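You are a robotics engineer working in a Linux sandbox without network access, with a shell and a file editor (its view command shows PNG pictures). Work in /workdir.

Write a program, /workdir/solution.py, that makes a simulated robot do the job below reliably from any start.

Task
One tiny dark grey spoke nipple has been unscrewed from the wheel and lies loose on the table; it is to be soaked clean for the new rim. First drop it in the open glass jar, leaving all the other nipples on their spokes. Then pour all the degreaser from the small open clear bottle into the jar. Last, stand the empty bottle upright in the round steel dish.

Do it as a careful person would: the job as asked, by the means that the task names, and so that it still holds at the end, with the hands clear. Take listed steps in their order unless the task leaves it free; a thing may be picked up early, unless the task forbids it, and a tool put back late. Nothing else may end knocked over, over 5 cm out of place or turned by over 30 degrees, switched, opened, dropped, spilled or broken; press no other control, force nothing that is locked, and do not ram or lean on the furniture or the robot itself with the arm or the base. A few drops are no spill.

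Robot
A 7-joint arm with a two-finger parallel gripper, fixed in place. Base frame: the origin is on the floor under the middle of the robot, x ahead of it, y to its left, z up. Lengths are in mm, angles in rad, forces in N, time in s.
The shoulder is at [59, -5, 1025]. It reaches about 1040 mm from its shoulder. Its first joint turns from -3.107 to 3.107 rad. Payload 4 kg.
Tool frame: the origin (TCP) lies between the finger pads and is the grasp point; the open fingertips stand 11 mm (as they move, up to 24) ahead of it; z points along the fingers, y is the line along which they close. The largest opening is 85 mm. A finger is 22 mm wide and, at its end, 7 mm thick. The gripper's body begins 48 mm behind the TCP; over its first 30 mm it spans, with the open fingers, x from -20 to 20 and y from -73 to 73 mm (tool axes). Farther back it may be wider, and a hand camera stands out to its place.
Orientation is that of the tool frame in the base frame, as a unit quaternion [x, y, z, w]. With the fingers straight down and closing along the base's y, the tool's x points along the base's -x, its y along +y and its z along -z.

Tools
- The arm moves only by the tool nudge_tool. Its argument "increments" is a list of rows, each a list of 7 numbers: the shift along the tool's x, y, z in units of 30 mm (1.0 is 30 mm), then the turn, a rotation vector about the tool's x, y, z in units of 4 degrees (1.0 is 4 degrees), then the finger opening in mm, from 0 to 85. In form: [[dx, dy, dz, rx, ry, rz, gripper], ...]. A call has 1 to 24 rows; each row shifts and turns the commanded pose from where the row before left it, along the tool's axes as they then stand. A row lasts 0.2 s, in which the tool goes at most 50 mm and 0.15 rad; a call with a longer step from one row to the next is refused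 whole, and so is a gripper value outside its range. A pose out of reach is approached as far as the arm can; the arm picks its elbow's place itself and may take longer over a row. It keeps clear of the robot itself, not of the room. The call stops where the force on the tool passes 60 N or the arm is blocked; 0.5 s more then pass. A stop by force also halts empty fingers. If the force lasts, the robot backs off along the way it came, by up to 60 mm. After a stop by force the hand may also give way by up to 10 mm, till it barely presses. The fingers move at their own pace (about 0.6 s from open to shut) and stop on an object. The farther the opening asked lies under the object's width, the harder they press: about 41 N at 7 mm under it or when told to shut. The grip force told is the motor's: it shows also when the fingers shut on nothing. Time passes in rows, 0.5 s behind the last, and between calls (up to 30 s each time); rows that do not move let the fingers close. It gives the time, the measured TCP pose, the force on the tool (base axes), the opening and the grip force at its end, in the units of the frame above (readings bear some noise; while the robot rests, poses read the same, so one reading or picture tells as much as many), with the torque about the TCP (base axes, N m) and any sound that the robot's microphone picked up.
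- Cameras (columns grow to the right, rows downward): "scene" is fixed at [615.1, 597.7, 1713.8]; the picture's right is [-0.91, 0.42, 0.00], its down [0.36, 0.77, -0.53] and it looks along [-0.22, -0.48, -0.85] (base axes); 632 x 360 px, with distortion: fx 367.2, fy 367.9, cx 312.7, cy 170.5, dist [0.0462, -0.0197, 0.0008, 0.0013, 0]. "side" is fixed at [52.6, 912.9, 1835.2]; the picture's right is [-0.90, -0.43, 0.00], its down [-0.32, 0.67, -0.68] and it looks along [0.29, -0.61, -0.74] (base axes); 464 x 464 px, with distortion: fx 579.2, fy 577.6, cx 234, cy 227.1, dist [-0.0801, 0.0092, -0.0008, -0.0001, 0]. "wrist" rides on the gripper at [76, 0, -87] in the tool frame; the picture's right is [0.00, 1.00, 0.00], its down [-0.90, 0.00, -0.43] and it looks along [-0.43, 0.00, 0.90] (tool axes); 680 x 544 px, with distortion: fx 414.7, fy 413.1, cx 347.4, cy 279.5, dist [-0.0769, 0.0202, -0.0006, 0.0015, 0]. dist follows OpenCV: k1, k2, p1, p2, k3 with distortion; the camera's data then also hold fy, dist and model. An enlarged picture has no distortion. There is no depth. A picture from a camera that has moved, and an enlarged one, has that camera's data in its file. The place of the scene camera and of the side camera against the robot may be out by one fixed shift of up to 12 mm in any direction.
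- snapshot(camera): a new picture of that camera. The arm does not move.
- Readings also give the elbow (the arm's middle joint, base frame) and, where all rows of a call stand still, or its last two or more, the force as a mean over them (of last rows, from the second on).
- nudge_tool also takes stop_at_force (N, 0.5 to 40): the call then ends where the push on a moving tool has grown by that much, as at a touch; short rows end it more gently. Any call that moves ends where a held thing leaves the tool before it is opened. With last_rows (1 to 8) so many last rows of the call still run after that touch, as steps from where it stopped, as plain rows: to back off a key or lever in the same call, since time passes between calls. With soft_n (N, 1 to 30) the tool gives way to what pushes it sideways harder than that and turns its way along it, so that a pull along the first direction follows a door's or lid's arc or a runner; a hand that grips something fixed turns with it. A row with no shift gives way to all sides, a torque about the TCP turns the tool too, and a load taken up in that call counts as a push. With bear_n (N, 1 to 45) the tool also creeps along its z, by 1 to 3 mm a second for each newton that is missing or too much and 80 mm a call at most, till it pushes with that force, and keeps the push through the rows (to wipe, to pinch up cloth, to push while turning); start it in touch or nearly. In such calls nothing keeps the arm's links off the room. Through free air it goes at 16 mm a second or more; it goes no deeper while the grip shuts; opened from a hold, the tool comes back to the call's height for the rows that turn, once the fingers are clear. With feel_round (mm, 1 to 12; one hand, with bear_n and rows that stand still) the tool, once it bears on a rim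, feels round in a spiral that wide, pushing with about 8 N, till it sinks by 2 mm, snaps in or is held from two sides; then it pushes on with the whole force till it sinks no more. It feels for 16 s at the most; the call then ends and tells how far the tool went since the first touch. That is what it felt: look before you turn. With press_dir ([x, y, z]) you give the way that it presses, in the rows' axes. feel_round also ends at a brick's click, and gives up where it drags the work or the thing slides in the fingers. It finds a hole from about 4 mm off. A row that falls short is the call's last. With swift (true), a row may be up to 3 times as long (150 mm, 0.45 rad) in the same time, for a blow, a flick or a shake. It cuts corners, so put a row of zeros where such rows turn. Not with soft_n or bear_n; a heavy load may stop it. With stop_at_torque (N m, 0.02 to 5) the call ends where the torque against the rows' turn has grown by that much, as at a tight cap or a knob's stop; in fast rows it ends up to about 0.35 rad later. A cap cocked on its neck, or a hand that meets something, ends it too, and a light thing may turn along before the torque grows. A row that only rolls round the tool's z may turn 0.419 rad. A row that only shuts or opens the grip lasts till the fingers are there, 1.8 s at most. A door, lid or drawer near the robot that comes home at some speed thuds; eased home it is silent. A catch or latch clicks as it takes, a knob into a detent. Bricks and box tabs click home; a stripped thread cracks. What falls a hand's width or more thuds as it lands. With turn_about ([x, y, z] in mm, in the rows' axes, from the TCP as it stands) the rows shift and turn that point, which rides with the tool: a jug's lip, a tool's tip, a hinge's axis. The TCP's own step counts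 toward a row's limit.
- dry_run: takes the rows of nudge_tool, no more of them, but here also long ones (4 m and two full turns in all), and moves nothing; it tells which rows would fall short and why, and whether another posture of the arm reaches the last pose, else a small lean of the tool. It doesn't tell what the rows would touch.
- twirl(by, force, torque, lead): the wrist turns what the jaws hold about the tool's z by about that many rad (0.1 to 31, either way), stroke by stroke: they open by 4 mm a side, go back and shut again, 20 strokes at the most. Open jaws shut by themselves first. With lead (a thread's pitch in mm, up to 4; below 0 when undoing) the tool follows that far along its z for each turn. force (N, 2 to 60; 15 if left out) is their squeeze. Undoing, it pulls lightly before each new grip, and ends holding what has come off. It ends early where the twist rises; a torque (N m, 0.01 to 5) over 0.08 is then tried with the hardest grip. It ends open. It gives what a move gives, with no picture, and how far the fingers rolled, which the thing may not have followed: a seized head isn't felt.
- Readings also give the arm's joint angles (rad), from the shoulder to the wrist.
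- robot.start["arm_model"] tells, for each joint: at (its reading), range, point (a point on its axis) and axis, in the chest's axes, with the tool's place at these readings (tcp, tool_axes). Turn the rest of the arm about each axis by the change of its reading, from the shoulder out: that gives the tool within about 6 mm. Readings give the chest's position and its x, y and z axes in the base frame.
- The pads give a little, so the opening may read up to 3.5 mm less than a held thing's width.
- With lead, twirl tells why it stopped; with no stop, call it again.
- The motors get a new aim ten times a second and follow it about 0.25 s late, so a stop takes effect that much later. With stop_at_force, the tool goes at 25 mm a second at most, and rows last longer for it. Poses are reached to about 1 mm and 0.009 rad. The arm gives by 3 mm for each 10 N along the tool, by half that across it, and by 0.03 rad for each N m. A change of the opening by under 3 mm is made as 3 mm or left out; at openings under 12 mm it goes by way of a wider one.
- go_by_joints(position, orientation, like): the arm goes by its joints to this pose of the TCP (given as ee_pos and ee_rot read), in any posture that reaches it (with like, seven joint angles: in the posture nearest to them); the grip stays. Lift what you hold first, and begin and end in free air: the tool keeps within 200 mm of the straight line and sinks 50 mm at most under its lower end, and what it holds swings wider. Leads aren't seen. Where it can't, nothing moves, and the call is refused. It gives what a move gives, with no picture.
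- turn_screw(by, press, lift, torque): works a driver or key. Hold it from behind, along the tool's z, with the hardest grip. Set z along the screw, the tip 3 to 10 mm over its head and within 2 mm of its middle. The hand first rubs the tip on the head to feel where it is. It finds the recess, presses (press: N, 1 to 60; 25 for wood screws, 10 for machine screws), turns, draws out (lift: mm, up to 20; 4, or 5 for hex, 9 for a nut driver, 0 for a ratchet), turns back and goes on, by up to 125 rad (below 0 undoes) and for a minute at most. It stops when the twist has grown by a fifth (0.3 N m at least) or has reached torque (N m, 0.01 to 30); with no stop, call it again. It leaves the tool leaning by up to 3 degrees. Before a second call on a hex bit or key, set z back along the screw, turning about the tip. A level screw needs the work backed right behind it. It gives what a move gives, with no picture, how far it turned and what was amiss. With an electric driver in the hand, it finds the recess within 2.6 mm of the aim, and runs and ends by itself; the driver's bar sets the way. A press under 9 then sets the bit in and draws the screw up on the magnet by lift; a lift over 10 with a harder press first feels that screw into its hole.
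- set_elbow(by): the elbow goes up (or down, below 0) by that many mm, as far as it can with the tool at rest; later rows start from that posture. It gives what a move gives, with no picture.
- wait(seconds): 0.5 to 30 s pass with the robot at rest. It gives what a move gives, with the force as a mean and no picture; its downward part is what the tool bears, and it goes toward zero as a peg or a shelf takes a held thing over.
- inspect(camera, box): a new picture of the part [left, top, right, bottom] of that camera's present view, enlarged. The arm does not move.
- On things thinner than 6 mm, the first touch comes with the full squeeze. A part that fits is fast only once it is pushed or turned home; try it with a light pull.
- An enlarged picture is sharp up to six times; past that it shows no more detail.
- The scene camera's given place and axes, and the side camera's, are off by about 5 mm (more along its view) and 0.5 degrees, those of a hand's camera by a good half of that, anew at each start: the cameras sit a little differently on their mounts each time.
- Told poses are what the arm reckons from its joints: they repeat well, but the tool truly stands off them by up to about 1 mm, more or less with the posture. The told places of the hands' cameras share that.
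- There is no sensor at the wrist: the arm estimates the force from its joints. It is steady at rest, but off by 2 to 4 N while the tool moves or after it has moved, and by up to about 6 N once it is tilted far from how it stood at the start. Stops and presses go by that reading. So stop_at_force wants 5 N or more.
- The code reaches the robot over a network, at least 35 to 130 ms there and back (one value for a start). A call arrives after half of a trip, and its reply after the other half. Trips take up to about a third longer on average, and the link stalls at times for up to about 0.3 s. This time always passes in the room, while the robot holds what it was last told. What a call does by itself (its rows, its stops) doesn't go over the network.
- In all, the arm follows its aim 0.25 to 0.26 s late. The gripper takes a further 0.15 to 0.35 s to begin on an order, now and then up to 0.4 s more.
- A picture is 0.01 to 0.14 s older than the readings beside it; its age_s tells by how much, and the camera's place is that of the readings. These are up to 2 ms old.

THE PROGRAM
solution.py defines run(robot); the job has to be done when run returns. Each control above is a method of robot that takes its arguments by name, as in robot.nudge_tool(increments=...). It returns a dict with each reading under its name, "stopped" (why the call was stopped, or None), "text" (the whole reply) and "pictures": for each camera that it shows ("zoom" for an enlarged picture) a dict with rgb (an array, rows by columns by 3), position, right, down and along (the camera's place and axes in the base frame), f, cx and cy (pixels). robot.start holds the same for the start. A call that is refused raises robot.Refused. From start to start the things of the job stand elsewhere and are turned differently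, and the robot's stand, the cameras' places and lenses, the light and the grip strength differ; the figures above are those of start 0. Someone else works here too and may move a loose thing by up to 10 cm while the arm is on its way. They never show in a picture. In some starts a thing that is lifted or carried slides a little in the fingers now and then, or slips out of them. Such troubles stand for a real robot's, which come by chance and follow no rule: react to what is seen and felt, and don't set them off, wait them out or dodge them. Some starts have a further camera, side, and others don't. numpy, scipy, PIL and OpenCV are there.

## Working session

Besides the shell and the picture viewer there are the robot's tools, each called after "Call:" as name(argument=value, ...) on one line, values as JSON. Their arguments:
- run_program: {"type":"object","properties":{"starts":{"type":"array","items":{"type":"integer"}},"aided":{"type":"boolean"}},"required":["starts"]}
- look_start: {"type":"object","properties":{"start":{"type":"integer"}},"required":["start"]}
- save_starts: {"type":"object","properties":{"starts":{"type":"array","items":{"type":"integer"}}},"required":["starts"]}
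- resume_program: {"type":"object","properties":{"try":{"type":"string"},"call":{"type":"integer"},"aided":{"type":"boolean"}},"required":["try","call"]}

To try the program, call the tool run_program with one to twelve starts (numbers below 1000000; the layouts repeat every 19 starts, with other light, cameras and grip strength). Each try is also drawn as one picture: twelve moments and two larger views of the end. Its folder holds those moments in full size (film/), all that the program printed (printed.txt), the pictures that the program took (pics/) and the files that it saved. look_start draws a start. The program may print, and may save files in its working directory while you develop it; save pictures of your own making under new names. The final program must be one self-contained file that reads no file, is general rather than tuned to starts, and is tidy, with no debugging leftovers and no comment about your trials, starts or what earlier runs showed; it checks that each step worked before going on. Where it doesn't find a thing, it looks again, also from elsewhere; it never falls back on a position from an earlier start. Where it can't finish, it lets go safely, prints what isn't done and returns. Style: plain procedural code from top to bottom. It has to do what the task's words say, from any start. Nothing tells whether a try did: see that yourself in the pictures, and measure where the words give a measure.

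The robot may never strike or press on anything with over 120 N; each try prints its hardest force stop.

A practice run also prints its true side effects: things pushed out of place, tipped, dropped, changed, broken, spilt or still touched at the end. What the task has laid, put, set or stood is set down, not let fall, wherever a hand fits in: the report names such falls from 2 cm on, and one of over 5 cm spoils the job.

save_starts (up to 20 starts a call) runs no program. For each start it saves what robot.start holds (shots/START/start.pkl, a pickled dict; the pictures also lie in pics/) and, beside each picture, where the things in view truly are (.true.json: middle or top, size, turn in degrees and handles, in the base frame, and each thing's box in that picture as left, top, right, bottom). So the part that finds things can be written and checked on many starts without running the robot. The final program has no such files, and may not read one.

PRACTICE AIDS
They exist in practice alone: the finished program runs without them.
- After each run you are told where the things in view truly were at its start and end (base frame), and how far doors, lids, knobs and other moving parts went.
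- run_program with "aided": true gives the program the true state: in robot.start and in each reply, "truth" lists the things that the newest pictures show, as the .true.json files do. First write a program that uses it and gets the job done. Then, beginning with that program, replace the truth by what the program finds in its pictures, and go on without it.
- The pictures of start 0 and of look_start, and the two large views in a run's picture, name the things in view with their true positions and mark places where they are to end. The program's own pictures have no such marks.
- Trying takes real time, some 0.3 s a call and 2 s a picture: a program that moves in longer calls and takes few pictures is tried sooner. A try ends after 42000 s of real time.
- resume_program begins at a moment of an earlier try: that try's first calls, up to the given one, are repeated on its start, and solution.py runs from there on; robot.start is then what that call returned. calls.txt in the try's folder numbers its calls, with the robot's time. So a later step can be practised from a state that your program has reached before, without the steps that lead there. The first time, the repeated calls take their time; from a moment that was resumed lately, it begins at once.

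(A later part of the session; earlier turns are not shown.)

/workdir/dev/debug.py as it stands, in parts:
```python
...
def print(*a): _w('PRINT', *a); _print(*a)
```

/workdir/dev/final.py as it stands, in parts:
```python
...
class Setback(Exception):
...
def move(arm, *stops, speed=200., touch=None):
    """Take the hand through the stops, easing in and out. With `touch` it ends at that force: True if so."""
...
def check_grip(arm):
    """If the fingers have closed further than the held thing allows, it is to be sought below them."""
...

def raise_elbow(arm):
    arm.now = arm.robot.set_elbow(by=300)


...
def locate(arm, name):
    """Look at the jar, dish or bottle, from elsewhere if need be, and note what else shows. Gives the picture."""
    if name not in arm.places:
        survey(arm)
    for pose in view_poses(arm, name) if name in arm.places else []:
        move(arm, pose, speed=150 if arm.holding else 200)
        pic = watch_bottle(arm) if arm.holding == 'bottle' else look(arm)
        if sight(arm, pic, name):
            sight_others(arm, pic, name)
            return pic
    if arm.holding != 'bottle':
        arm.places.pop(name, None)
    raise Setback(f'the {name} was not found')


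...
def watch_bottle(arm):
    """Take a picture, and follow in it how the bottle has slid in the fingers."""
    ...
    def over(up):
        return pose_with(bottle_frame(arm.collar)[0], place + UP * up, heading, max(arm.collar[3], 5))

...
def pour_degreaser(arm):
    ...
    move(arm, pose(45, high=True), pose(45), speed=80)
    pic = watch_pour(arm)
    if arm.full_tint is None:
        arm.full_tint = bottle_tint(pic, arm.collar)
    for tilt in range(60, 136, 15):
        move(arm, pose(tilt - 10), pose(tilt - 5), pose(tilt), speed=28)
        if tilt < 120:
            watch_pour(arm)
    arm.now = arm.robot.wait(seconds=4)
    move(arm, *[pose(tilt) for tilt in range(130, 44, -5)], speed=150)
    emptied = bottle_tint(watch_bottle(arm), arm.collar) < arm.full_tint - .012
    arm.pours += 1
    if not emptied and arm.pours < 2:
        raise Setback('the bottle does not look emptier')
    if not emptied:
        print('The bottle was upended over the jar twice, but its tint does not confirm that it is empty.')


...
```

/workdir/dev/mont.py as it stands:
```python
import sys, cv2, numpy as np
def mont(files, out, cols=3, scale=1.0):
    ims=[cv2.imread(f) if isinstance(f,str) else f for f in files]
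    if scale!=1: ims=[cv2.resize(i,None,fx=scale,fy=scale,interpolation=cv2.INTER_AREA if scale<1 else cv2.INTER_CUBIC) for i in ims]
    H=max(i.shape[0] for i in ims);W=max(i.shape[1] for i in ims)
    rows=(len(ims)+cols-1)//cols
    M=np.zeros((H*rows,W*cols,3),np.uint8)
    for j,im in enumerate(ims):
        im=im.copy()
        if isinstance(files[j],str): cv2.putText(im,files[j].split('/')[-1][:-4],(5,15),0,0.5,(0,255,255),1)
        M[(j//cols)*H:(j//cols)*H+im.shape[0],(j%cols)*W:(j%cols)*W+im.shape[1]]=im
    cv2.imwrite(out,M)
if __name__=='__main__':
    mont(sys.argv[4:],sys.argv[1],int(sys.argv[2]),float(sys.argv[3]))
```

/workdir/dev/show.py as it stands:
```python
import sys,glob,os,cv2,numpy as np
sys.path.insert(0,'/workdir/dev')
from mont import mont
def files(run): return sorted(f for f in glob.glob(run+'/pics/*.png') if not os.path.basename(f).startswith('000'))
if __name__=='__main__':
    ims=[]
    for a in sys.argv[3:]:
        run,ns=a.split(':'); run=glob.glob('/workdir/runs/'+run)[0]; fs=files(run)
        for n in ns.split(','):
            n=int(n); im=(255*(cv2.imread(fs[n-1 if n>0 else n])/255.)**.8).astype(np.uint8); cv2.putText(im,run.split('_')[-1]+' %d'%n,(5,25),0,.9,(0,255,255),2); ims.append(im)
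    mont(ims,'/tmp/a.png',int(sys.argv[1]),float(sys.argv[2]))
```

Call:
run_program(starts=[100,101,102,103,104,105,106,107,108,109])

```text
start 100: the program ran to its end; ended at 197 s after 104 calls; force stops 0; side effects: none; picture: runs/022_start100/film.png
truly, at the start (base frame, mm): spoke nipple middle [397.0, 133.0, 757.0], turned -128.0 degrees; glass jar middle [508.0, 105.0, 801.0], turned -59.0 degrees; bottle of degreaser middle [632.0, -160.0, 829.0], turned -28.0 degrees; nipple dish top [480.0, 424.0, 764.0], turned -8.0 degrees
truly, at the end (base frame, mm): spoke nipple middle [530.0, 103.0, 757.0], turned 118.0 degrees; glass jar middle [508.0, 105.0, 801.0], turned -59.0 degrees; bottle of degreaser middle [481.0, 416.0, 843.0], turned 30.0 degrees; nipple dish top [480.0, 424.0, 764.0], turned -8.0 degrees; steel parts dish middle [480.0, 424.0, 771.0], turned -8.0 degrees; spoke 4 anticlockwise of the valve hole middle [778.0, 368.0, 867.0], turned to -0.0 degrees (shut 0.0, open 25.0); spoke 2 anticlockwise of the valve hole middle [777.0, 383.0, 862.0], turned to -0.0 degrees (shut 0.0, open 25.0); spoke 3 anticlockwise of the valve hole middle [771.0, 358.0, 842.0], turned to -0.0 degrees (shut 0.0, open 25.0); spoke 5 anticlockwise of the valve hole middle [774.0, 343.0, 842.0], turned to 0.0 degrees (shut 0.0, open 25.0); spoke 1 anticlockwise of the valve hole middle [783.0, 419.0, 825.0], turned to -0.0 degrees (shut 0.0, open 25.0); spoke 6 anticlockwise of the valve hole middle [805.0, 309.0, 867.0], turned to -0.0 degrees (shut 0.0, open 25.0); spoke 28 anticlockwise of the valve hole middle [803.0, 440.0, 846.0], turned to -0.0 degrees (shut 0.0, open 25.0); spoke 27 anticlockwise of the valve hole middle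 [792.0, 432.0, 822.0], turned to -0.0 degrees (shut 0.0, open 25.0); spoke 8 anticlockwise of the valve hole middle [818.0, 300.0, 868.0], turned to 0.0 degrees (shut 0.0, open 25.0); spoke 26 anticlockwise of the valve hole middle [814.0, 449.0, 838.0], turned to -0.0 degrees (shut 0.0, open 25.0); spoke 7 anticlockwise of the valve hole middle [814.0, 292.0, 842.0], turned to 0.0 degrees (shut 0.0, open 25.0)
truly, parts that move: spoke 2 anticlockwise of the valve hole turns from 0 (shut) to 25 (open) degrees: -0 at the start, -0 to -0 on the way, -0 at the end; spoke 4 anticlockwise of the valve hole turns from 0 (shut) to 25 (open) degrees: -0 at the start, -0 to -0 on the way, -0 at the end; spoke 3 anticlockwise of the valve hole turns from 0 (shut) to 25 (open) degrees: -0 at the start, -0 to -0 on the way, -0 at the end; spoke 5 anticlockwise of the valve hole turns from 0 (shut) to 25 (open) degrees: 0 at the start, 0 to 0 on the way, 0 at the end; spoke 1 anticlockwise of the valve hole turns from 0 (shut) to 25 (open) degrees: -0 at the start, -0 to -0 on the way, -0 at the end; spoke 28 anticlockwise of the valve hole turns from 0 (shut) to 25 (open) degrees: -0 at the start, -0 to -0 on the way, -0 at the end; spoke 27 anticlockwise of the valve hole turns from 0 (shut) to 25 (open) degrees: -0 at the start, -0 to -0 on the way, -0 at the end; spoke 6 anticlockwise of the valve hole turns from 0 (shut) to 25 (open) degrees: -0 at the start, -0 to -0 on the way, -0 at the end
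Done: the nipple soaks in the jar and the empty bottle stands in the dish.

start 101: the program ran to its end; ended at 196 s after 103 calls; force stops 0; side effects: none; picture: runs/022_start101/film.png
truly, at the start (base frame, mm): spoke nipple middle [594.0, 21.0, 757.0], turned -98.0 degrees; glass jar middle [582.0, 168.0, 801.0], turned -110.0 degrees; bottle of degreaser middle [432.0, -225.0, 829.0], turned 4.0 degrees; nipple dish top [522.0, 640.0, 764.0], turned 29.0 degrees
truly, at the end (base frame, mm): spoke nipple middle [582.0, 168.0, 761.0], turned -121.0 degrees; glass jar middle [582.0, 168.0, 801.0], turned -110.0 degrees; bottle of degreaser middle [522.0, 632.0, 843.0], turned 44.0 degrees; nipple dish top [522.0, 640.0, 764.0], turned 29.0 degrees; steel parts dish middle [522.0, 640.0, 771.0], turned 29.0 degrees; spoke 2 anticlockwise of the valve hole middle [827.0, 383.0, 862.0], turned to -0.0 degrees (shut 0.0, open 25.0); spoke 1 anticlockwise of the valve hole middle [833.0, 419.0, 825.0], turned to -0.0 degrees (shut 0.0, open 25.0); spoke 28 anticlockwise of the valve hole middle [853.0, 440.0, 846.0], turned to -0.0 degrees (shut 0.0, open 25.0); spoke 4 anticlockwise of the valve hole middle [828.0, 368.0, 867.0], turned to -0.0 degrees (shut 0.0, open 25.0); spoke 27 anticlockwise of the valve hole middle [842.0, 432.0, 822.0], turned to -0.0 degrees (shut 0.0, open 25.0); spoke 3 anticlockwise of the valve hole middle [821.0, 358.0, 842.0], turned to -0.0 degrees (shut 0.0, open 25.0); spoke 26 anticlockwise of the valve hole middle [864.0, 449.0, 838.0], turned to -0.0 degrees (shut 0.0, open 25.0)
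truly, parts that move: spoke 4 anticlockwise of the valve hole turns from 0 (shut) to 25 (open) degrees: -0 at the start, -0 to -0 on the way, -0 at the end; spoke 2 anticlockwise of the valve hole turns from 0 (shut) to 25 (open) degrees: -0 at the start, -0 to -0 on the way, -0 at the end; spoke 3 anticlockwise of the valve hole turns from 0 (shut) to 25 (open) degrees: -0 at the start, -0 to -0 on the way, -0 at the end; spoke 5 anticlockwise of the valve hole turns from 0 (shut) to 25 (open) degrees: 0 at the start, 0 to 0 on the way, 0 at the end; spoke 6 anticlockwise of the valve hole turns from 0 (shut) to 25 (open) degrees: -0 at the start, -0 to -0 on the way, -0 at the end; spoke 8 anticlockwise of the valve hole turns from 0 (shut) to 25 (open) degrees: 0 at the start, 0 to 0 on the way, 0 at the end; spoke 1 anticlockwise of the valve hole turns from 0 (shut) to 25 (open) degrees: -0 at the start, -0 to -0 on the way, -0 at the end; spoke 7 anticlockwise of the valve hole turns from 0 (shut) to 25 (open) degrees: 0 at the start, 0 to 0 on the way, 0 at the end
Done: the nipple soaks in the jar and the empty bottle stands in the dish.

start 102: the program ran to its end; ended at 187 s after 102 calls; force stops 0; side effects: none; picture: runs/022_start102/film.png
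truly, at the start (base frame, mm): spoke nipple middle [433.0, 283.0, 757.0], turned -58.0 degrees; glass jar middle [537.0, 134.0, 801.0], turned -9.0 degrees; bottle of degreaser middle [561.0, -8.0, 829.0], turned 113.0 degrees; nipple dish top [427.0, 535.0, 764.0], turned 172.0 degrees
truly, at the end (base frame, mm): spoke nipple middle [559.0, 132.0, 757.0], turned -155.0 degrees; glass jar middle [537.0, 134.0, 801.0], turned -9.0 degrees; bottle of degreaser middle [428.0, 533.0, 843.0], turned 144.0 degrees; nipple dish top [427.0, 535.0, 764.0], turned 172.0 degrees; steel parts dish middle [427.0, 535.0, 771.0], turned 172.0 degrees; spoke 2 anticlockwise of the valve hole middle [777.0, 333.0, 862.0], turned to -0.0 degrees (shut 0.0, open 25.0); spoke 4 anticlockwise of the valve hole middle [778.0, 317.0, 867.0], turned to -0.0 degrees (shut 0.0, open 25.0)
truly, parts that move: spoke 2 anticlockwise of the valve hole turns from 0 (shut) to 25 (open) degrees: -0 at the start, -0 to -0 on the way, -0 at the end; spoke 4 anticlockwise of the valve hole turns from 0 (shut) to 25 (open) degrees: -0 at the start, -0 to -0 on the way, -0 at the end; spoke 3 anticlockwise of the valve hole turns from 0 (shut) to 25 (open) degrees: -0 at the start, -0 to -0 on the way, -0 at the end; spoke 5 anticlockwise of the valve hole turns from 0 (shut) to 25 (open) degrees: 0 at the start, 0 to 0 on the way, 0 at the end; spoke 6 anticlockwise of the valve hole turns from 0 (shut) to 25 (open) degrees: -0 at the start, -0 to -0 on the way, -0 at the end; spoke 8 anticlockwise of the valve hole turns from 0 (shut) to 25 (open) degrees: 0 at the start, 0 to 0 on the way, 0 at the end; spoke 1 anticlockwise of the valve hole turns from 0 (shut) to 25 (open) degrees: -0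 at the start, -0 to -0 on the way, -0 at the end; spoke 28 anticlockwise of the valve hole turns from 0 (shut) to 25 (open) degrees: -0 at the start, -0 to -0 on the way, -0 at the end
Done: the nipple soaks in the jar and the empty bottle stands in the dish.

start 103: the program ran to its end; ended at 183 s after 102 calls; force stops 0; side effects: none; picture: runs/022_start103/film.png
truly, at the start (base frame, mm): spoke nipple middle [486.0, 221.0, 757.0], turned 156.0 degrees; glass jar middle [492.0, -23.0, 801.0], turned 19.0 degrees; bottle of degreaser middle [449.0, -266.0, 829.0], turned -147.0 degrees; nipple dish top [527.0, 555.0, 764.0], turned 33.0 degrees
truly, at the end (base frame, mm): spoke nipple middle [472.0, -52.0, 757.0], turned -64.0 degrees; glass jar middle [492.0, -23.0, 801.0], turned 19.0 degrees; bottle of degreaser middle [526.0, 548.0, 843.0], turned -93.0 degrees; nipple dish top [527.0, 555.0, 764.0], turned 33.0 degrees; steel parts dish middle [527.0, 555.0, 771.0], turned 33.0 degrees; spoke 2 anticlockwise of the valve hole middle [827.0, 333.0, 862.0], turned to -0.0 degrees (shut 0.0, open 25.0); spoke 4 anticlockwise of the valve hole middle [828.0, 317.0, 867.0], turned to -0.0 degrees (shut 0.0, open 25.0); spoke 1 anticlockwise of the valve hole middle [833.0, 369.0, 825.0], turned to -0.0 degrees (shut 0.0, open 25.0); spoke 28 anticlockwise of the valve hole middle [853.0, 389.0, 846.0], turned to -0.0 degrees (shut 0.0, open 25.0); spoke 27 anticlockwise of the valve hole middle [843.0, 382.0, 822.0], turned to -0.0 degrees (shut 0.0, open 25.0); spoke 3 anticlockwise of the valve hole middle [821.0, 308.0, 842.0], turned to -0.0 degrees (shut 0.0, open 25.0); spoke 26 anticlockwise of the valve hole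 middle [864.0, 398.0, 838.0], turned to -0.0 degrees (shut 0.0, open 25.0); spoke 5 anticlockwise of the valve hole middle [824.0, 292.0, 842.0], turned to 0.0 degrees (shut 0.0, open 25.0)
truly, parts that move: spoke 6 anticlockwise of the valve hole turns from 0 (shut) to 25 (open) degrees: -0 at the start, -0 to -0 on the way, -0 at the end; spoke 8 anticlockwise of the valve hole turns from 0 (shut) to 25 (open) degrees: 0 at the start, 0 to 0 on the way, 0 at the end; spoke 4 anticlockwise of the valve hole turns from 0 (shut) to 25 (open) degrees: -0 at the start, -0 to -0 on the way, -0 at the end; spoke 5 anticlockwise of the valve hole turns from 0 (shut) to 25 (open) degrees: 0 at the start, 0 to 0 on the way, 0 at the end; spoke 3 anticlockwise of the valve hole turns from 0 (shut) to 25 (open) degrees: -0 at the start, -0 to -0 on the way, -0 at the end; spoke 7 anticlockwise of the valve hole turns from 0 (shut) to 25 (open) degrees: 0 at the start, 0 to 0 on the way, 0 at the end; spoke 2 anticlockwise of the valve hole turns from 0 (shut) to 25 (open) degrees: -0 at the start, -0 to -0 on the way, -0 at the end; spoke 9 anticlockwise of the valve hole turns from 0 (shut) to 25 (open) degrees: 0 at the start, 0 to 0 on the way, 0 at the end
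Done: the nipple soaks in the jar and the empty bottle stands in the dish.

start 104: the program ran to its end; ended at 184 s after 102 calls; force stops 0; side effects: none; picture: runs/022_start104/film.png
truly, at the start (base frame, mm): spoke nipple middle [561.0, 185.0, 757.0], turned 43.0 degrees; glass jar middle [690.0, 67.0, 801.0], turned -31.0 degrees; bottle of degreaser middle [579.0, -98.0, 829.0], turned -151.0 degrees; nipple dish top [623.0, 290.0, 764.0], turned -93.0 degrees
truly, at the end (base frame, mm): spoke nipple middle [689.0, 68.0, 761.0], turned -45.0 degrees; glass jar middle [690.0, 67.0, 801.0], turned -31.0 degrees; bottle of degreaser middle [619.0, 283.0, 843.0], turned -142.0 degrees; nipple dish top [623.0, 290.0, 764.0], turned -93.0 degrees; steel parts dish middle [623.0, 290.0, 771.0], turned -93.0 degrees; spoke 4 anticlockwise of the valve hole middle [878.0, 417.0, 867.0], turned to -0.0 degrees (shut 0.0, open 25.0); spoke 6 anticlockwise of the valve hole middle [905.0, 359.0, 867.0], turned to -0.0 degrees (shut 0.0, open 25.0); spoke 2 anticlockwise of the valve hole middle [877.0, 433.0, 862.0], turned to -0.0 degrees (shut 0.0, open 25.0); spoke 8 anticlockwise of the valve hole middle [918.0, 349.0, 868.0], turned to 0.0 degrees (shut 0.0, open 25.0); spoke 7 anticlockwise of the valve hole middle [914.0, 342.0, 842.0], turned to 0.0 degrees (shut 0.0, open 25.0); spoke 9 anticlockwise of the valve hole middle [928.0, 334.0, 836.0], turned to 0.0 degrees (shut 0.0, open 25.0); spoke 27 anticlockwise of the valve hole middle [893.0, 482.0, 822.0], turned to -0.0 degrees (shut 0.0, open 25.0); spoke 28 anticlockwise of the valve hole middle [903.0, 489.0, 846.0], turned to -0.0 degrees (shut 0.0, open 25.0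); spoke 10 anticlockwise of the valve hole middle [978.0, 333.0, 850.0], turned to 0.0 degrees (shut 0.0, open 25.0)
truly, parts that move: spoke 4 anticlockwise of the valve hole turns from 0 (shut) to 25 (open) degrees: -0 at the start, -0 to -0 on the way, -0 at the end; spoke 2 anticlockwise of the valve hole turns from 0 (shut) to 25 (open) degrees: -0 at the start, -0 to -0 on the way, -0 at the end; spoke 6 anticlockwise of the valve hole turns from 0 (shut) to 25 (open) degrees: -0 at the start, -0 to -0 on the way, -0 at the end; spoke 8 anticlockwise of the valve hole turns from 0 (shut) to 25 (open) degrees: 0 at the start, 0 to 0 on the way, 0 at the end; spoke 7 anticlockwise of the valve hole turns from 0 (shut) to 25 (open) degrees: 0 at the start, 0 to 0 on the way, 0 at the end; spoke 9 anticlockwise of the valve hole turns from 0 (shut) to 25 (open) degrees: 0 at the start, 0 to 0 on the way, 0 at the end; spoke 27 anticlockwise of the valve hole turns from 0 (shut) to 25 (open) degrees: -0 at the start, -0 to -0 on the way, -0 at the end; spoke 28 anticlockwise of the valve hole turns from 0 (shut) to 25 (open) degrees: -0 at the start, -0 to -0 on the way, -0 at the end
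Done: the nipple soaks in the jar and the empty bottle stands in the dish.

start 105: the program ran to its end; ended at 182 s after 102 calls; force stops 0; side effects: none; picture: runs/022_start105/film.png
truly, at the start (base frame, mm): spoke nipple middle [422.0, 181.0, 757.0], turned -122.0 degrees; glass jar middle [502.0, 81.0, 801.0], turned 55.0 degrees; bottle of degreaser middle [509.0, -102.0, 829.0], turned -122.0 degrees; nipple dish top [549.0, 455.0, 764.0], turned -61.0 degrees; steel parts dish middle [549.0, 455.0, 771.0], turned -61.0 degrees
truly, at the end (base frame, mm): spoke nipple middle [502.0, 81.0, 761.0], turned 161.0 degrees; glass jar middle [502.0, 81.0, 801.0], turned 55.0 degrees; bottle of degreaser middle [550.0, 446.0, 843.0], turned -97.0 degrees; nipple dish top [549.0, 455.0, 764.0], turned -61.0 degrees; steel parts dish middle [549.0, 455.0, 771.0], turned -61.0 degrees; spoke nipple middle [763.0, 390.0, 875.0], turned 37.0 degrees; spoke 4 anticlockwise of the valve hole middle [828.0, 417.0, 867.0], turned to -0.0 degrees (shut 0.0, open 25.0); spoke 2 anticlockwise of the valve hole middle [827.0, 433.0, 862.0], turned to -0.0 degrees (shut 0.0, open 25.0); spoke 3 anticlockwise of the valve hole middle [821.0, 408.0, 842.0], turned to -0.0 degrees (shut 0.0, open 25.0); spoke 5 anticlockwise of the valve hole middle [824.0, 392.0, 842.0], turned to 0.0 degrees (shut 0.0, open 25.0); spoke 1 anticlockwise of the valve hole middle [833.0, 469.0, 825.0], turned to -0.0 degrees (shut 0.0, open 25.0); spoke 6 anticlockwise of the valve hole middle [855.0, 359.0, 867.0], turned to -0.0 degrees (shut 0.0, open 25.0); spoke 28 anticlockwise of the valve hole middle [853.0, 489.0, 846.0], turned to -0.0 degrees (shut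 0.0, open 25.0); spoke 27 anticlockwise of the valve hole middle [843.0, 482.0, 822.0], turned to -0.0 degrees (shut 0.0, open 25.0); spoke 8 anticlockwise of the valve hole middle [868.0, 349.0, 868.0], turned to 0.0 degrees (shut 0.0, open 25.0); spoke 7 anticlockwise of the valve hole middle [864.0, 342.0, 842.0], turned to 0.0 degrees (shut 0.0, open 25.0)
truly, parts that move: spoke 4 anticlockwise of the valve hole turns from 0 (shut) to 25 (open) degrees: -0 at the start, -0 to -0 on the way, -0 at the end; spoke 5 anticlockwise of the valve hole turns from 0 (shut) to 25 (open) degrees: 0 at the start, 0 to 0 on the way, 0 at the end; spoke 2 anticlockwise of the valve hole turns from 0 (shut) to 25 (open) degrees: -0 at the start, -0 to -0 on the way, -0 at the end; spoke 3 anticlockwise of the valve hole turns from 0 (shut) to 25 (open) degrees: -0 at the start, -0 to -0 on the way, -0 at the end; spoke 6 anticlockwise of the valve hole turns from 0 (shut) to 25 (open) degrees: -0 at the start, -0 to -0 on the way, -0 at the end; spoke 8 anticlockwise of the valve hole turns from 0 (shut) to 25 (open) degrees: 0 at the start, 0 to 0 on the way, 0 at the end; spoke 7 anticlockwise of the valve hole turns from 0 (shut) to 25 (open) degrees: 0 at the start, 0 to 0 on the way, 0 at the end; spoke 9 anticlockwise of the valve hole turns from 0 (shut) to 25 (open) degrees: 0 at the start, 0 to 0 on the way, 0 at the end
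Done: the nipple soaks in the jar and the empty bottle stands in the dish.

start 106: the program ran to its end; ended at 168 s after 97 calls; force stops 0; side effects: none; picture: runs/022_start106/film.png
truly, at the start (base frame, mm): glass jar middle [697.0, -62.0, 801.0], turned 62.0 degrees; bottle of degreaser middle [574.0, -160.0, 829.0], turned 114.0 degrees; nipple dish top [568.0, 487.0, 764.0], turned 37.0 degrees
truly, at the end (base frame, mm): spoke nipple middle [733.0, -70.0, 757.0], turned 125.0 degrees; glass jar middle [697.0, -62.0, 801.0], turned 62.0 degrees; bottle of degreaser middle [569.0, 471.0, 843.0], turned 172.0 degrees; nipple dish top [568.0, 487.0, 764.0], turned 37.0 degrees; steel parts dish middle [568.0, 487.0, 771.0], turned 37.0 degrees; spoke 2 anticlockwise of the valve hole middle [877.0, 333.0, 862.0], turned to -0.0 degrees (shut 0.0, open 25.0); spoke 4 anticlockwise of the valve hole middle [878.0, 317.0, 867.0], turned to -0.0 degrees (shut 0.0, open 25.0); spoke 3 anticlockwise of the valve hole middle [871.0, 308.0, 842.0], turned to -0.0 degrees (shut 0.0, open 25.0); spoke 28 anticlockwise of the valve hole middle [903.0, 389.0, 846.0], turned to -0.0 degrees (shut 0.0, open 25.0); spoke 27 anticlockwise of the valve hole middle [893.0, 382.0, 822.0], turned to -0.0 degrees (shut 0.0, open 25.0); spoke 5 anticlockwise of the valve hole middle [874.0, 292.0, 842.0], turned to 0.0 degrees (shut 0.0, open 25.0); spoke 26 anticlockwise of the valve hole middle [914.0, 398.0, 838.0], turned to -0.0 degrees (shut 0.0, open 25.0); spoke 6 anticlockwise of the valve hole middle [905.0, 259.0, 867.0], turned to -0.0 degrees (shut 0.0, open 25.0)
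truly, parts that move: spoke 6 anticlockwise of the valve hole turns from 0 (shut) to 25 (open) degrees: -0 at the start, -0 to -0 on the way, -0 at the end; spoke 5 anticlockwise of the valve hole turns from 0 (shut) to 25 (open) degrees: 0 at the start, 0 to 0 on the way, 0 at the end; spoke 4 anticlockwise of the valve hole turns from 0 (shut) to 25 (open) degrees: -0 at the start, -0 to -0 on the way, -0 at the end; spoke 8 anticlockwise of the valve hole turns from 0 (shut) to 25 (open) degrees: 0 at the start, 0 to 0 on the way, 0 at the end; spoke 3 anticlockwise of the valve hole turns from 0 (shut) to 25 (open) degrees: -0 at the start, -0 to -0 on the way, -0 at the end; spoke 2 anticlockwise of the valve hole turns from 0 (shut) to 25 (open) degrees: -0 at the start, -0 to -0 on the way, -0 at the end; spoke 7 anticlockwise of the valve hole turns from 0 (shut) to 25 (open) degrees: 0 at the start, 0 to 0 on the way, 0 at the end; spoke 9 anticlockwise of the valve hole turns from 0 (shut) to 25 (open) degrees: 0 at the start, 0 to 0 on the way, 0 at the end
stand bottle in dish: the bottle is not in the fingers
Done: the nipple soaks in the jar and the empty bottle stands in the dish.

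start 107: the program ran to its end; ended at 176 s after 102 calls; force stops 0; side effects: none; picture: runs/022_start107/film.png
truly, at the start (base frame, mm): spoke nipple middle [613.0, 79.0, 757.0], turned -60.0 degrees; glass jar middle [506.0, 51.0, 801.0], turned -6.0 degrees; bottle of degreaser middle [611.0, 2.0, 829.0], turned 180.0 degrees; nipple dish top [584.0, 447.0, 764.0], turned -90.0 degrees
truly, at the end (base frame, mm): spoke nipple middle [506.0, 49.0, 761.0], turned -105.0 degrees; glass jar middle [506.0, 51.0, 801.0], turned -6.0 degrees; bottle of degreaser middle [584.0, 434.0, 843.0], turned -165.0 degrees; nipple dish top [584.0, 447.0, 764.0], turned -90.0 degrees; steel parts dish middle [584.0, 447.0, 771.0], turned -90.0 degrees; spoke nipple middle [811.0, 409.0, 863.0], turned 43.0 degrees; spoke nipple middle [812.0, 340.0, 875.0], turned 37.0 degrees; spoke 2 anticlockwise of the valve hole middle [877.0, 383.0, 862.0], turned to -0.0 degrees (shut 0.0, open 25.0); spoke 4 anticlockwise of the valve hole middle [878.0, 368.0, 867.0], turned to -0.0 degrees (shut 0.0, open 25.0); spoke 3 anticlockwise of the valve hole middle [871.0, 358.0, 842.0], turned to -0.0 degrees (shut 0.0, open 25.0); spoke 5 anticlockwise of the valve hole middle [874.0, 343.0, 842.0], turned to 0.0 degrees (shut 0.0, open 25.0); spoke 1 anticlockwise of the valve hole middle [883.0, 419.0, 825.0], turned to -0.0 degrees (shut 0.0, open 25.0); spoke 28 anticlockwise of the valve hole middle [903.0, 440.0, 846.0], turned to -0.0 degrees (shut 0.0, open 25.0); spoke 27 anticlockwise of the valve hole middle [892.0, 432.0, 822.0], turned to -0.0 degrees (shut 0.0, open 25.0); spoke 6 anticlockwise of the valve hole middle [905.0, 309.0,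 867.0], turned to -0.0 degrees (shut 0.0, open 25.0); spoke 26 anticlockwise of the valve hole middle [914.0, 449.0, 838.0], turned to -0.0 degrees (shut 0.0, open 25.0)
truly, parts that move: spoke 4 anticlockwise of the valve hole turns from 0 (shut) to 25 (open) degrees: -0 at the start, -0 to -0 on the way, -0 at the end; spoke 2 anticlockwise of the valve hole turns from 0 (shut) to 25 (open) degrees: -0 at the start, -0 to -0 on the way, -0 at the end; spoke 3 anticlockwise of the valve hole turns from 0 (shut) to 25 (open) degrees: -0 at the start, -0 to -0 on the way, -0 at the end; spoke 5 anticlockwise of the valve hole turns from 0 (shut) to 25 (open) degrees: 0 at the start, 0 to 0 on the way, 0 at the end; spoke 6 anticlockwise of the valve hole turns from 0 (shut) to 25 (open) degrees: -0 at the start, -0 to -0 on the way, -0 at the end; spoke 8 anticlockwise of the valve hole turns from 0 (shut) to 25 (open) degrees: 0 at the start, 0 to 0 on the way, 0 at the end; spoke 1 anticlockwise of the valve hole turns from 0 (shut) to 25 (open) degrees: -0 at the start, -0 to -0 on the way, -0 at the end; spoke 27 anticlockwise of the valve hole turns from 0 (shut) to 25 (open) degrees: -0 at the start, -0 to -0 on the way, -0 at the end
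Done: the nipple soaks in the jar and the empty bottle stands in the dish.

start 108: the program ran to its end; ended at 188 s after 104 calls; force stops 0; side effects: none; picture: runs/022_start108/film.png
truly, at the start (base frame, mm): spoke nipple middle [482.0, 102.0, 757.0], turned -29.0 degrees; glass jar middle [696.0, -6.0, 801.0], turned 89.0 degrees; bottle of degreaser middle [562.0, 49.0, 829.0], turned -75.0 degrees; nipple dish top [528.0, 446.0, 764.0], turned 176.0 degrees
truly, at the end (base frame, mm): spoke nipple middle [720.0, -5.0, 757.0], turned -135.0 degrees; glass jar middle [696.0, -6.0, 801.0], turned 89.0 degrees; bottle of degreaser middle [525.0, 440.0, 843.0], turned -62.0 degrees; nipple dish top [528.0, 446.0, 764.0], turned 176.0 degrees; steel parts dish middle [528.0, 446.0, 771.0], turned 176.0 degrees; spoke 2 anticlockwise of the valve hole middle [877.0, 333.0, 862.0], turned to -0.0 degrees (shut 0.0, open 25.0); spoke 4 anticlockwise of the valve hole middle [878.0, 318.0, 867.0], turned to -0.0 degrees (shut 0.0, open 25.0); spoke 3 anticlockwise of the valve hole middle [871.0, 308.0, 842.0], turned to -0.0 degrees (shut 0.0, open 25.0); spoke 5 anticlockwise of the valve hole middle [874.0, 293.0, 842.0], turned to 0.0 degrees (shut 0.0, open 25.0); spoke 1 anticlockwise of the valve hole middle [883.0, 369.0, 825.0], turned to -0.0 degrees (shut 0.0, open 25.0)
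truly, parts that move: spoke 6 anticlockwise of the valve hole turns from 0 (shut) to 25 (open) degrees: -0 at the start, -0 to -0 on the way, -0 at the end; spoke 5 anticlockwise of the valve hole turns from 0 (shut) to 25 (open) degrees: 0 at the start, 0 to 0 on the way, 0 at the end; spoke 4 anticlockwise of the valve hole turns from 0 (shut) to 25 (open) degrees: -0 at the start, -0 to -0 on the way, -0 at the end; spoke 8 anticlockwise of the valve hole turns from 0 (shut) to 25 (open) degrees: 0 at the start, 0 to 0 on the way, 0 at the end; spoke 3 anticlockwise of the valve hole turns from 0 (shut) to 25 (open) degrees: -0 at the start, -0 to -0 on the way, -0 at the end; spoke 2 anticlockwise of the valve hole turns from 0 (shut) to 25 (open) degrees: -0 at the start, -0 to -0 on the way, -0 at the end; spoke 7 anticlockwise of the valve hole turns from 0 (shut) to 25 (open) degrees: 0 at the start, 0 to 0 on the way, 0 at the end; spoke 9 anticlockwise of the valve hole turns from 0 (shut) to 25 (open) degrees: 0 at the start, 0 to 0 on the way, 0 at the end
Done: the nipple soaks in the jar and the empty bottle stands in the dish.

start 109: the program ran to its end; ended at 177 s after 102 calls; force stops 0; side effects: none; picture: runs/022_start109/film.png
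truly, at the start (base frame, mm): spoke nipple middle [510.0, 333.0, 757.0], turned -75.0 degrees; glass jar middle [517.0, 151.0, 801.0], turned -65.0 degrees; bottle of degreaser middle [613.0, -19.0, 829.0], turned 164.0 degrees; nipple dish top [557.0, 551.0, 764.0], turned 97.0 degrees
truly, at the end (base frame, mm): spoke nipple middle [524.0, 189.0, 757.0], turned -118.0 degrees; glass jar middle [517.0, 151.0, 801.0], turned -65.0 degrees; bottle of degreaser middle [560.0, 547.0, 843.0], turned -166.0 degrees; nipple dish top [557.0, 551.0, 764.0], turned 97.0 degrees; steel parts dish middle [557.0, 551.0, 771.0], turned 97.0 degrees; spoke nipple middle [761.0, 409.0, 863.0], turned 43.0 degrees; spoke 2 anticlockwise of the valve hole middle [827.0, 383.0, 862.0], turned to -0.0 degrees (shut 0.0, open 25.0); spoke 4 anticlockwise of the valve hole middle [828.0, 367.0, 867.0], turned to -0.0 degrees (shut 0.0, open 25.0); spoke 3 anticlockwise of the valve hole middle [821.0, 358.0, 842.0], turned to -0.0 degrees (shut 0.0, open 25.0); spoke 1 anticlockwise of the valve hole middle [833.0, 419.0, 825.0], turned to -0.0 degrees (shut 0.0, open 25.0); spoke nipple middle [841.0, 513.0, 819.0], turned 44.0 degrees; spoke 28 anticlockwise of the valve hole middle [853.0, 439.0, 846.0], turned to -0.0 degrees (shut 0.0, open 25.0); spoke 27 anticlockwise of the valve hole middle [843.0, 432.0, 822.0], turned to -0.0 degrees (shut 0.0, open 25.0); spoke 5 anticlockwise of the valve hole middle [824.0, 342.0, 842.0], turned to 0.0 degrees (shut 0.0, open 25.0); spoke 26 anticlockwise of the valve hole middle [864.0, 448.0, 838.0], turned to -0.0 degrees (shut 0.0, open 25.0); spoke nipple middle [873.0, 523.0, 807.0], turned 19.0 degrees
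truly, parts that move: spoke 4 anticlockwise of the valve hole turns from 0 (shut) to 25 (open) degrees: -0 at the start, -0 to -0 on the way, -0 at the end; spoke 2 anticlockwise of the valve hole turns from 0 (shut) to 25 (open) degrees: -0 at the start, -0 to -0 on the way, -0 at the end; spoke 3 anticlockwise of the valve hole turns from 0 (shut) to 25 (open) degrees: -0 at the start, -0 to -0 on the way, -0 at the end; spoke 5 anticlockwise of the valve hole turns from 0 (shut) to 25 (open) degrees: 0 at the start, 0 to 0 on the way, 0 at the end; spoke 6 anticlockwise of the valve hole turns from 0 (shut) to 25 (open) degrees: -0 at the start, -0 to -0 on the way, -0 at the end; spoke 8 anticlockwise of the valve hole turns from 0 (shut) to 25 (open) degrees: 0 at the start, 0 to 0 on the way, 0 at the end; spoke 1 anticlockwise of the valve hole turns from 0 (shut) to 25 (open) degrees: -0 at the start, -0 to -0 on the way, -0 at the end; spoke 7 anticlockwise of the valve hole turns from 0 (shut) to 25 (open) degrees: 0 at the start, 0 to 0 on the way, 0 at the end
Done: the nipple soaks in the jar and the empty bottle stands in the dish.
```

```bash
cd /workdir; tail -14 runs/022_start106/calls.txt | cut -c1-260; ls runs/022_start106/pics/*.png | tail -7; python3 dev/show.py 4 .55 '022_start106:-6,-5,-4,-3,-2,-1'; cp /tmp/a.png /tmp/b.png
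python3 - <<'E'
import sys,glob,cv2,numpy as np
sys.path.insert(0,'/workdir/dev')
from show import files
from mont import mont
ims=[]
for s in range(100,110):
    f=files('/workdir/runs/022_start%d'%s); im=(255*(cv2.imread(f[-1])/255.)**.8).astype(np.uint8); cv2.putText(im,str(s),(5,35),0,1.3,(0,255,255),3); ims.append(im)
mont(ims,'/tmp/c.png',5,.45)
E
```

```text
84 139.2 s nudge_tool
85 143.8 s wait
86 148.9 s nudge_tool
87 149.0 s snapshot
88 151.8 s nudge_tool
89 156.5 s nudge_tool
90 156.6 s snapshot
91 160.7 s nudge_tool
92 161.7 s set_elbow
93 161.8 s snapshot
94 163.5 s nudge_tool
95 164.8 s nudge_tool
96 168.2 s nudge_tool
97 168.2 s snapshot
runs/022_start106/pics/094_wrist.png
runs/022_start106/pics/097_wrist.png
runs/022_start106/pics/099_wrist.png
runs/022_start106/pics/106_wrist.png
runs/022_start106/pics/110_wrist.png
runs/022_start106/pics/114_wrist.png
runs/022_start106/pics/118_wrist.png
```

View /tmp/b.png

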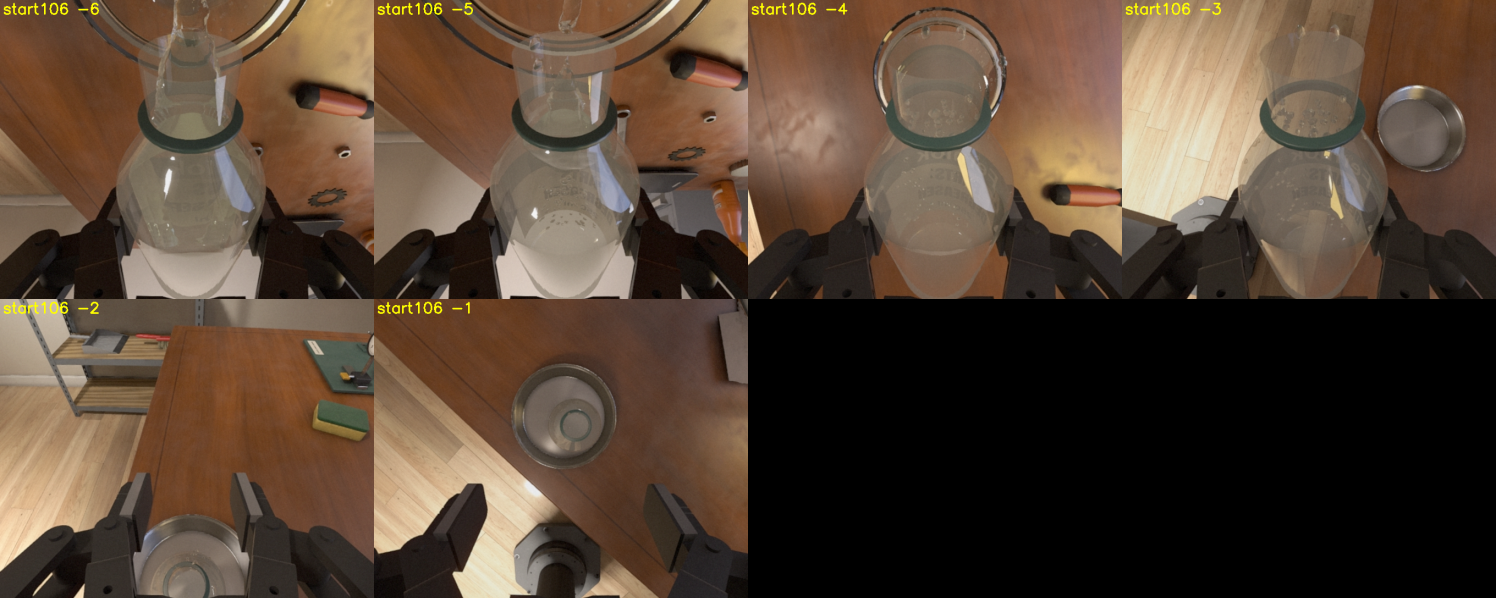

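View /tmp/c.png

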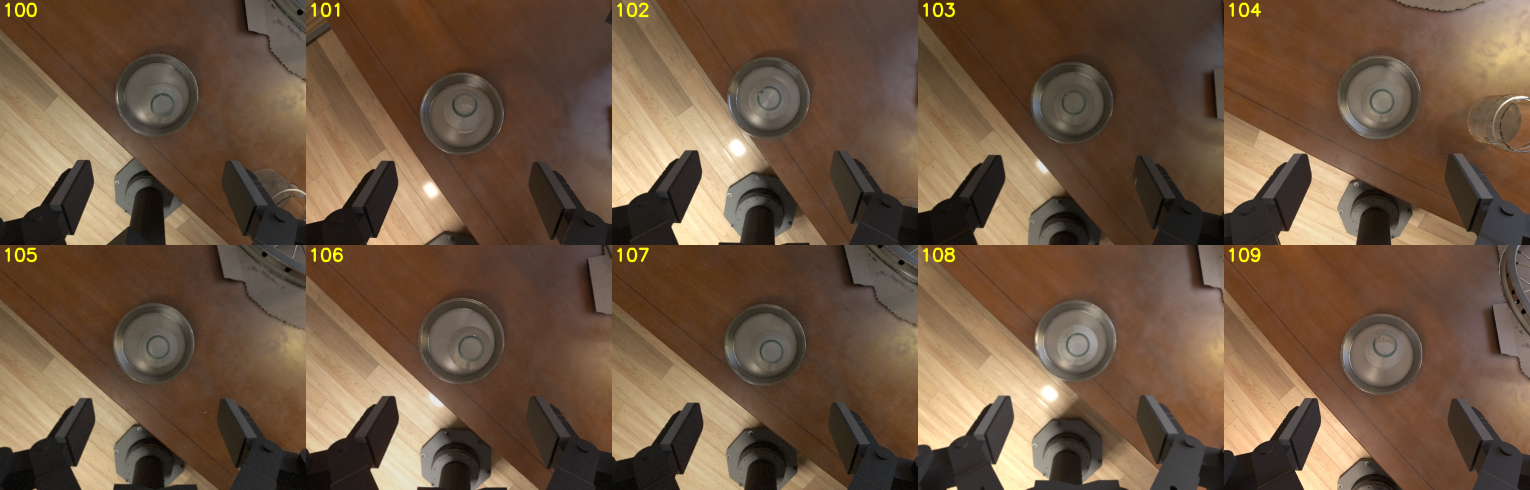

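```bash
cd /workdir; grep -n "snapshot" dev/*.py | grep -v final | head; head -c 600 runs/022_start106/pics/114_wrist.json; echo
```

```text
dev/aided.py:19:    r = S['robot'].snapshot(camera='wrist'); S['pic'] = r['pictures']['wrist']
{"position": [571.5, 435.6, 1071.1], "right": [0.9979, 0.0646, -0.0014], "down": [0.0486, -0.7651, -0.642], "along": [-0.0426, 0.6407, -0.7666], "f": 414.7, "cx": 347.4, "cy": 279.5, "fy": 413.1, "dist": [-0.0769, 0.0202, -0.0006, 0.0015, 0], "model": "radial", "age_s": 0.033}
```

```bash
cd /workdir; cp solution.py /tmp/solution_keep.py; cat > solution.py <<'E'
def run(robot):
    r = robot.snapshot(camera='wrist')
    print(sorted(r))
    print(r.get('width'), r.get('ee_pos'), r.get('stopped'))
    raise SystemExit
E
echo
```

```text
(no output)
```

Call:
resume_program(try="runs/022_start106", call=2)

```text
start 106: the program ran to its end; ended at 10 s after 1 calls; force stops 0; side effects: none; picture: runs/023_start106/film.png
truly, at the start (base frame, mm): glass jar middle [697.0, -62.0, 801.0], turned 62.0 degrees; bottle of degreaser middle [574.0, -160.0, 829.0], turned 114.0 degrees; nipple dish top [568.0, 487.0, 764.0], turned 37.0 degrees
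truly, at the end (base frame, mm): glass jar middle [697.0, -62.0, 801.0], turned 62.0 degrees; bottle of degreaser middle [574.0, -160.0, 829.0], turned 114.0 degrees; nipple dish top [568.0, 487.0, 764.0], turned 37.0 degrees; spanner middle [785.0, -350.0, 754.0], turned -78.0 degrees
['pictures', 'stopped', 'taken', 'text']
None None None
```

```bash
cd /workdir; cp dev/final_v4.py solution.py; cmp solution.py /tmp/solution_keep.py && echo restored
```

```text
restored
```

```bash
cd /workdir; python3 - <<'E'
p='dev/final.py'; s=open(p).read()
def rep(a,b):
    global s
    assert s.count(a)==1,(s.count(a),a); s=s.replace(a,b)
rep("""def raise_elbow(arm):
    arm.now = arm.robot.set_elbow(by=300)
""","""def pause(arm, seconds):
    arm.now = arm.robot.wait(seconds=seconds)
    check_grip(arm)


def raise_elbow(arm):
    arm.now = arm.robot.set_elbow(by=300)
    check_grip(arm)
""")
rep("""        watch_bottle(arm)
    move(arm, over(min(45,""","""        watch_bottle(arm)
    pause(arm, .5)
    move(arm, over(min(45,""")
rep("    arm.now = arm.robot.wait(seconds=4)\n","    pause(arm, 4)\n")
open(p,'w').write(s)
E
diff dev/final_v4.py dev/final.py; cp dev/final.py dev/final_v5.py; cp dev/final.py solution.py; python3 -c "import solution"
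```

```text
508a509,513
> def pause(arm, seconds):
>     arm.now = arm.robot.wait(seconds=seconds)
>     check_grip(arm)
> 
> 
510a516
>     check_grip(arm)
844a851
>     pause(arm, .5)
889c896
<     arm.now = arm.robot.wait(seconds=4)
---
>     pause(arm, 4)
```

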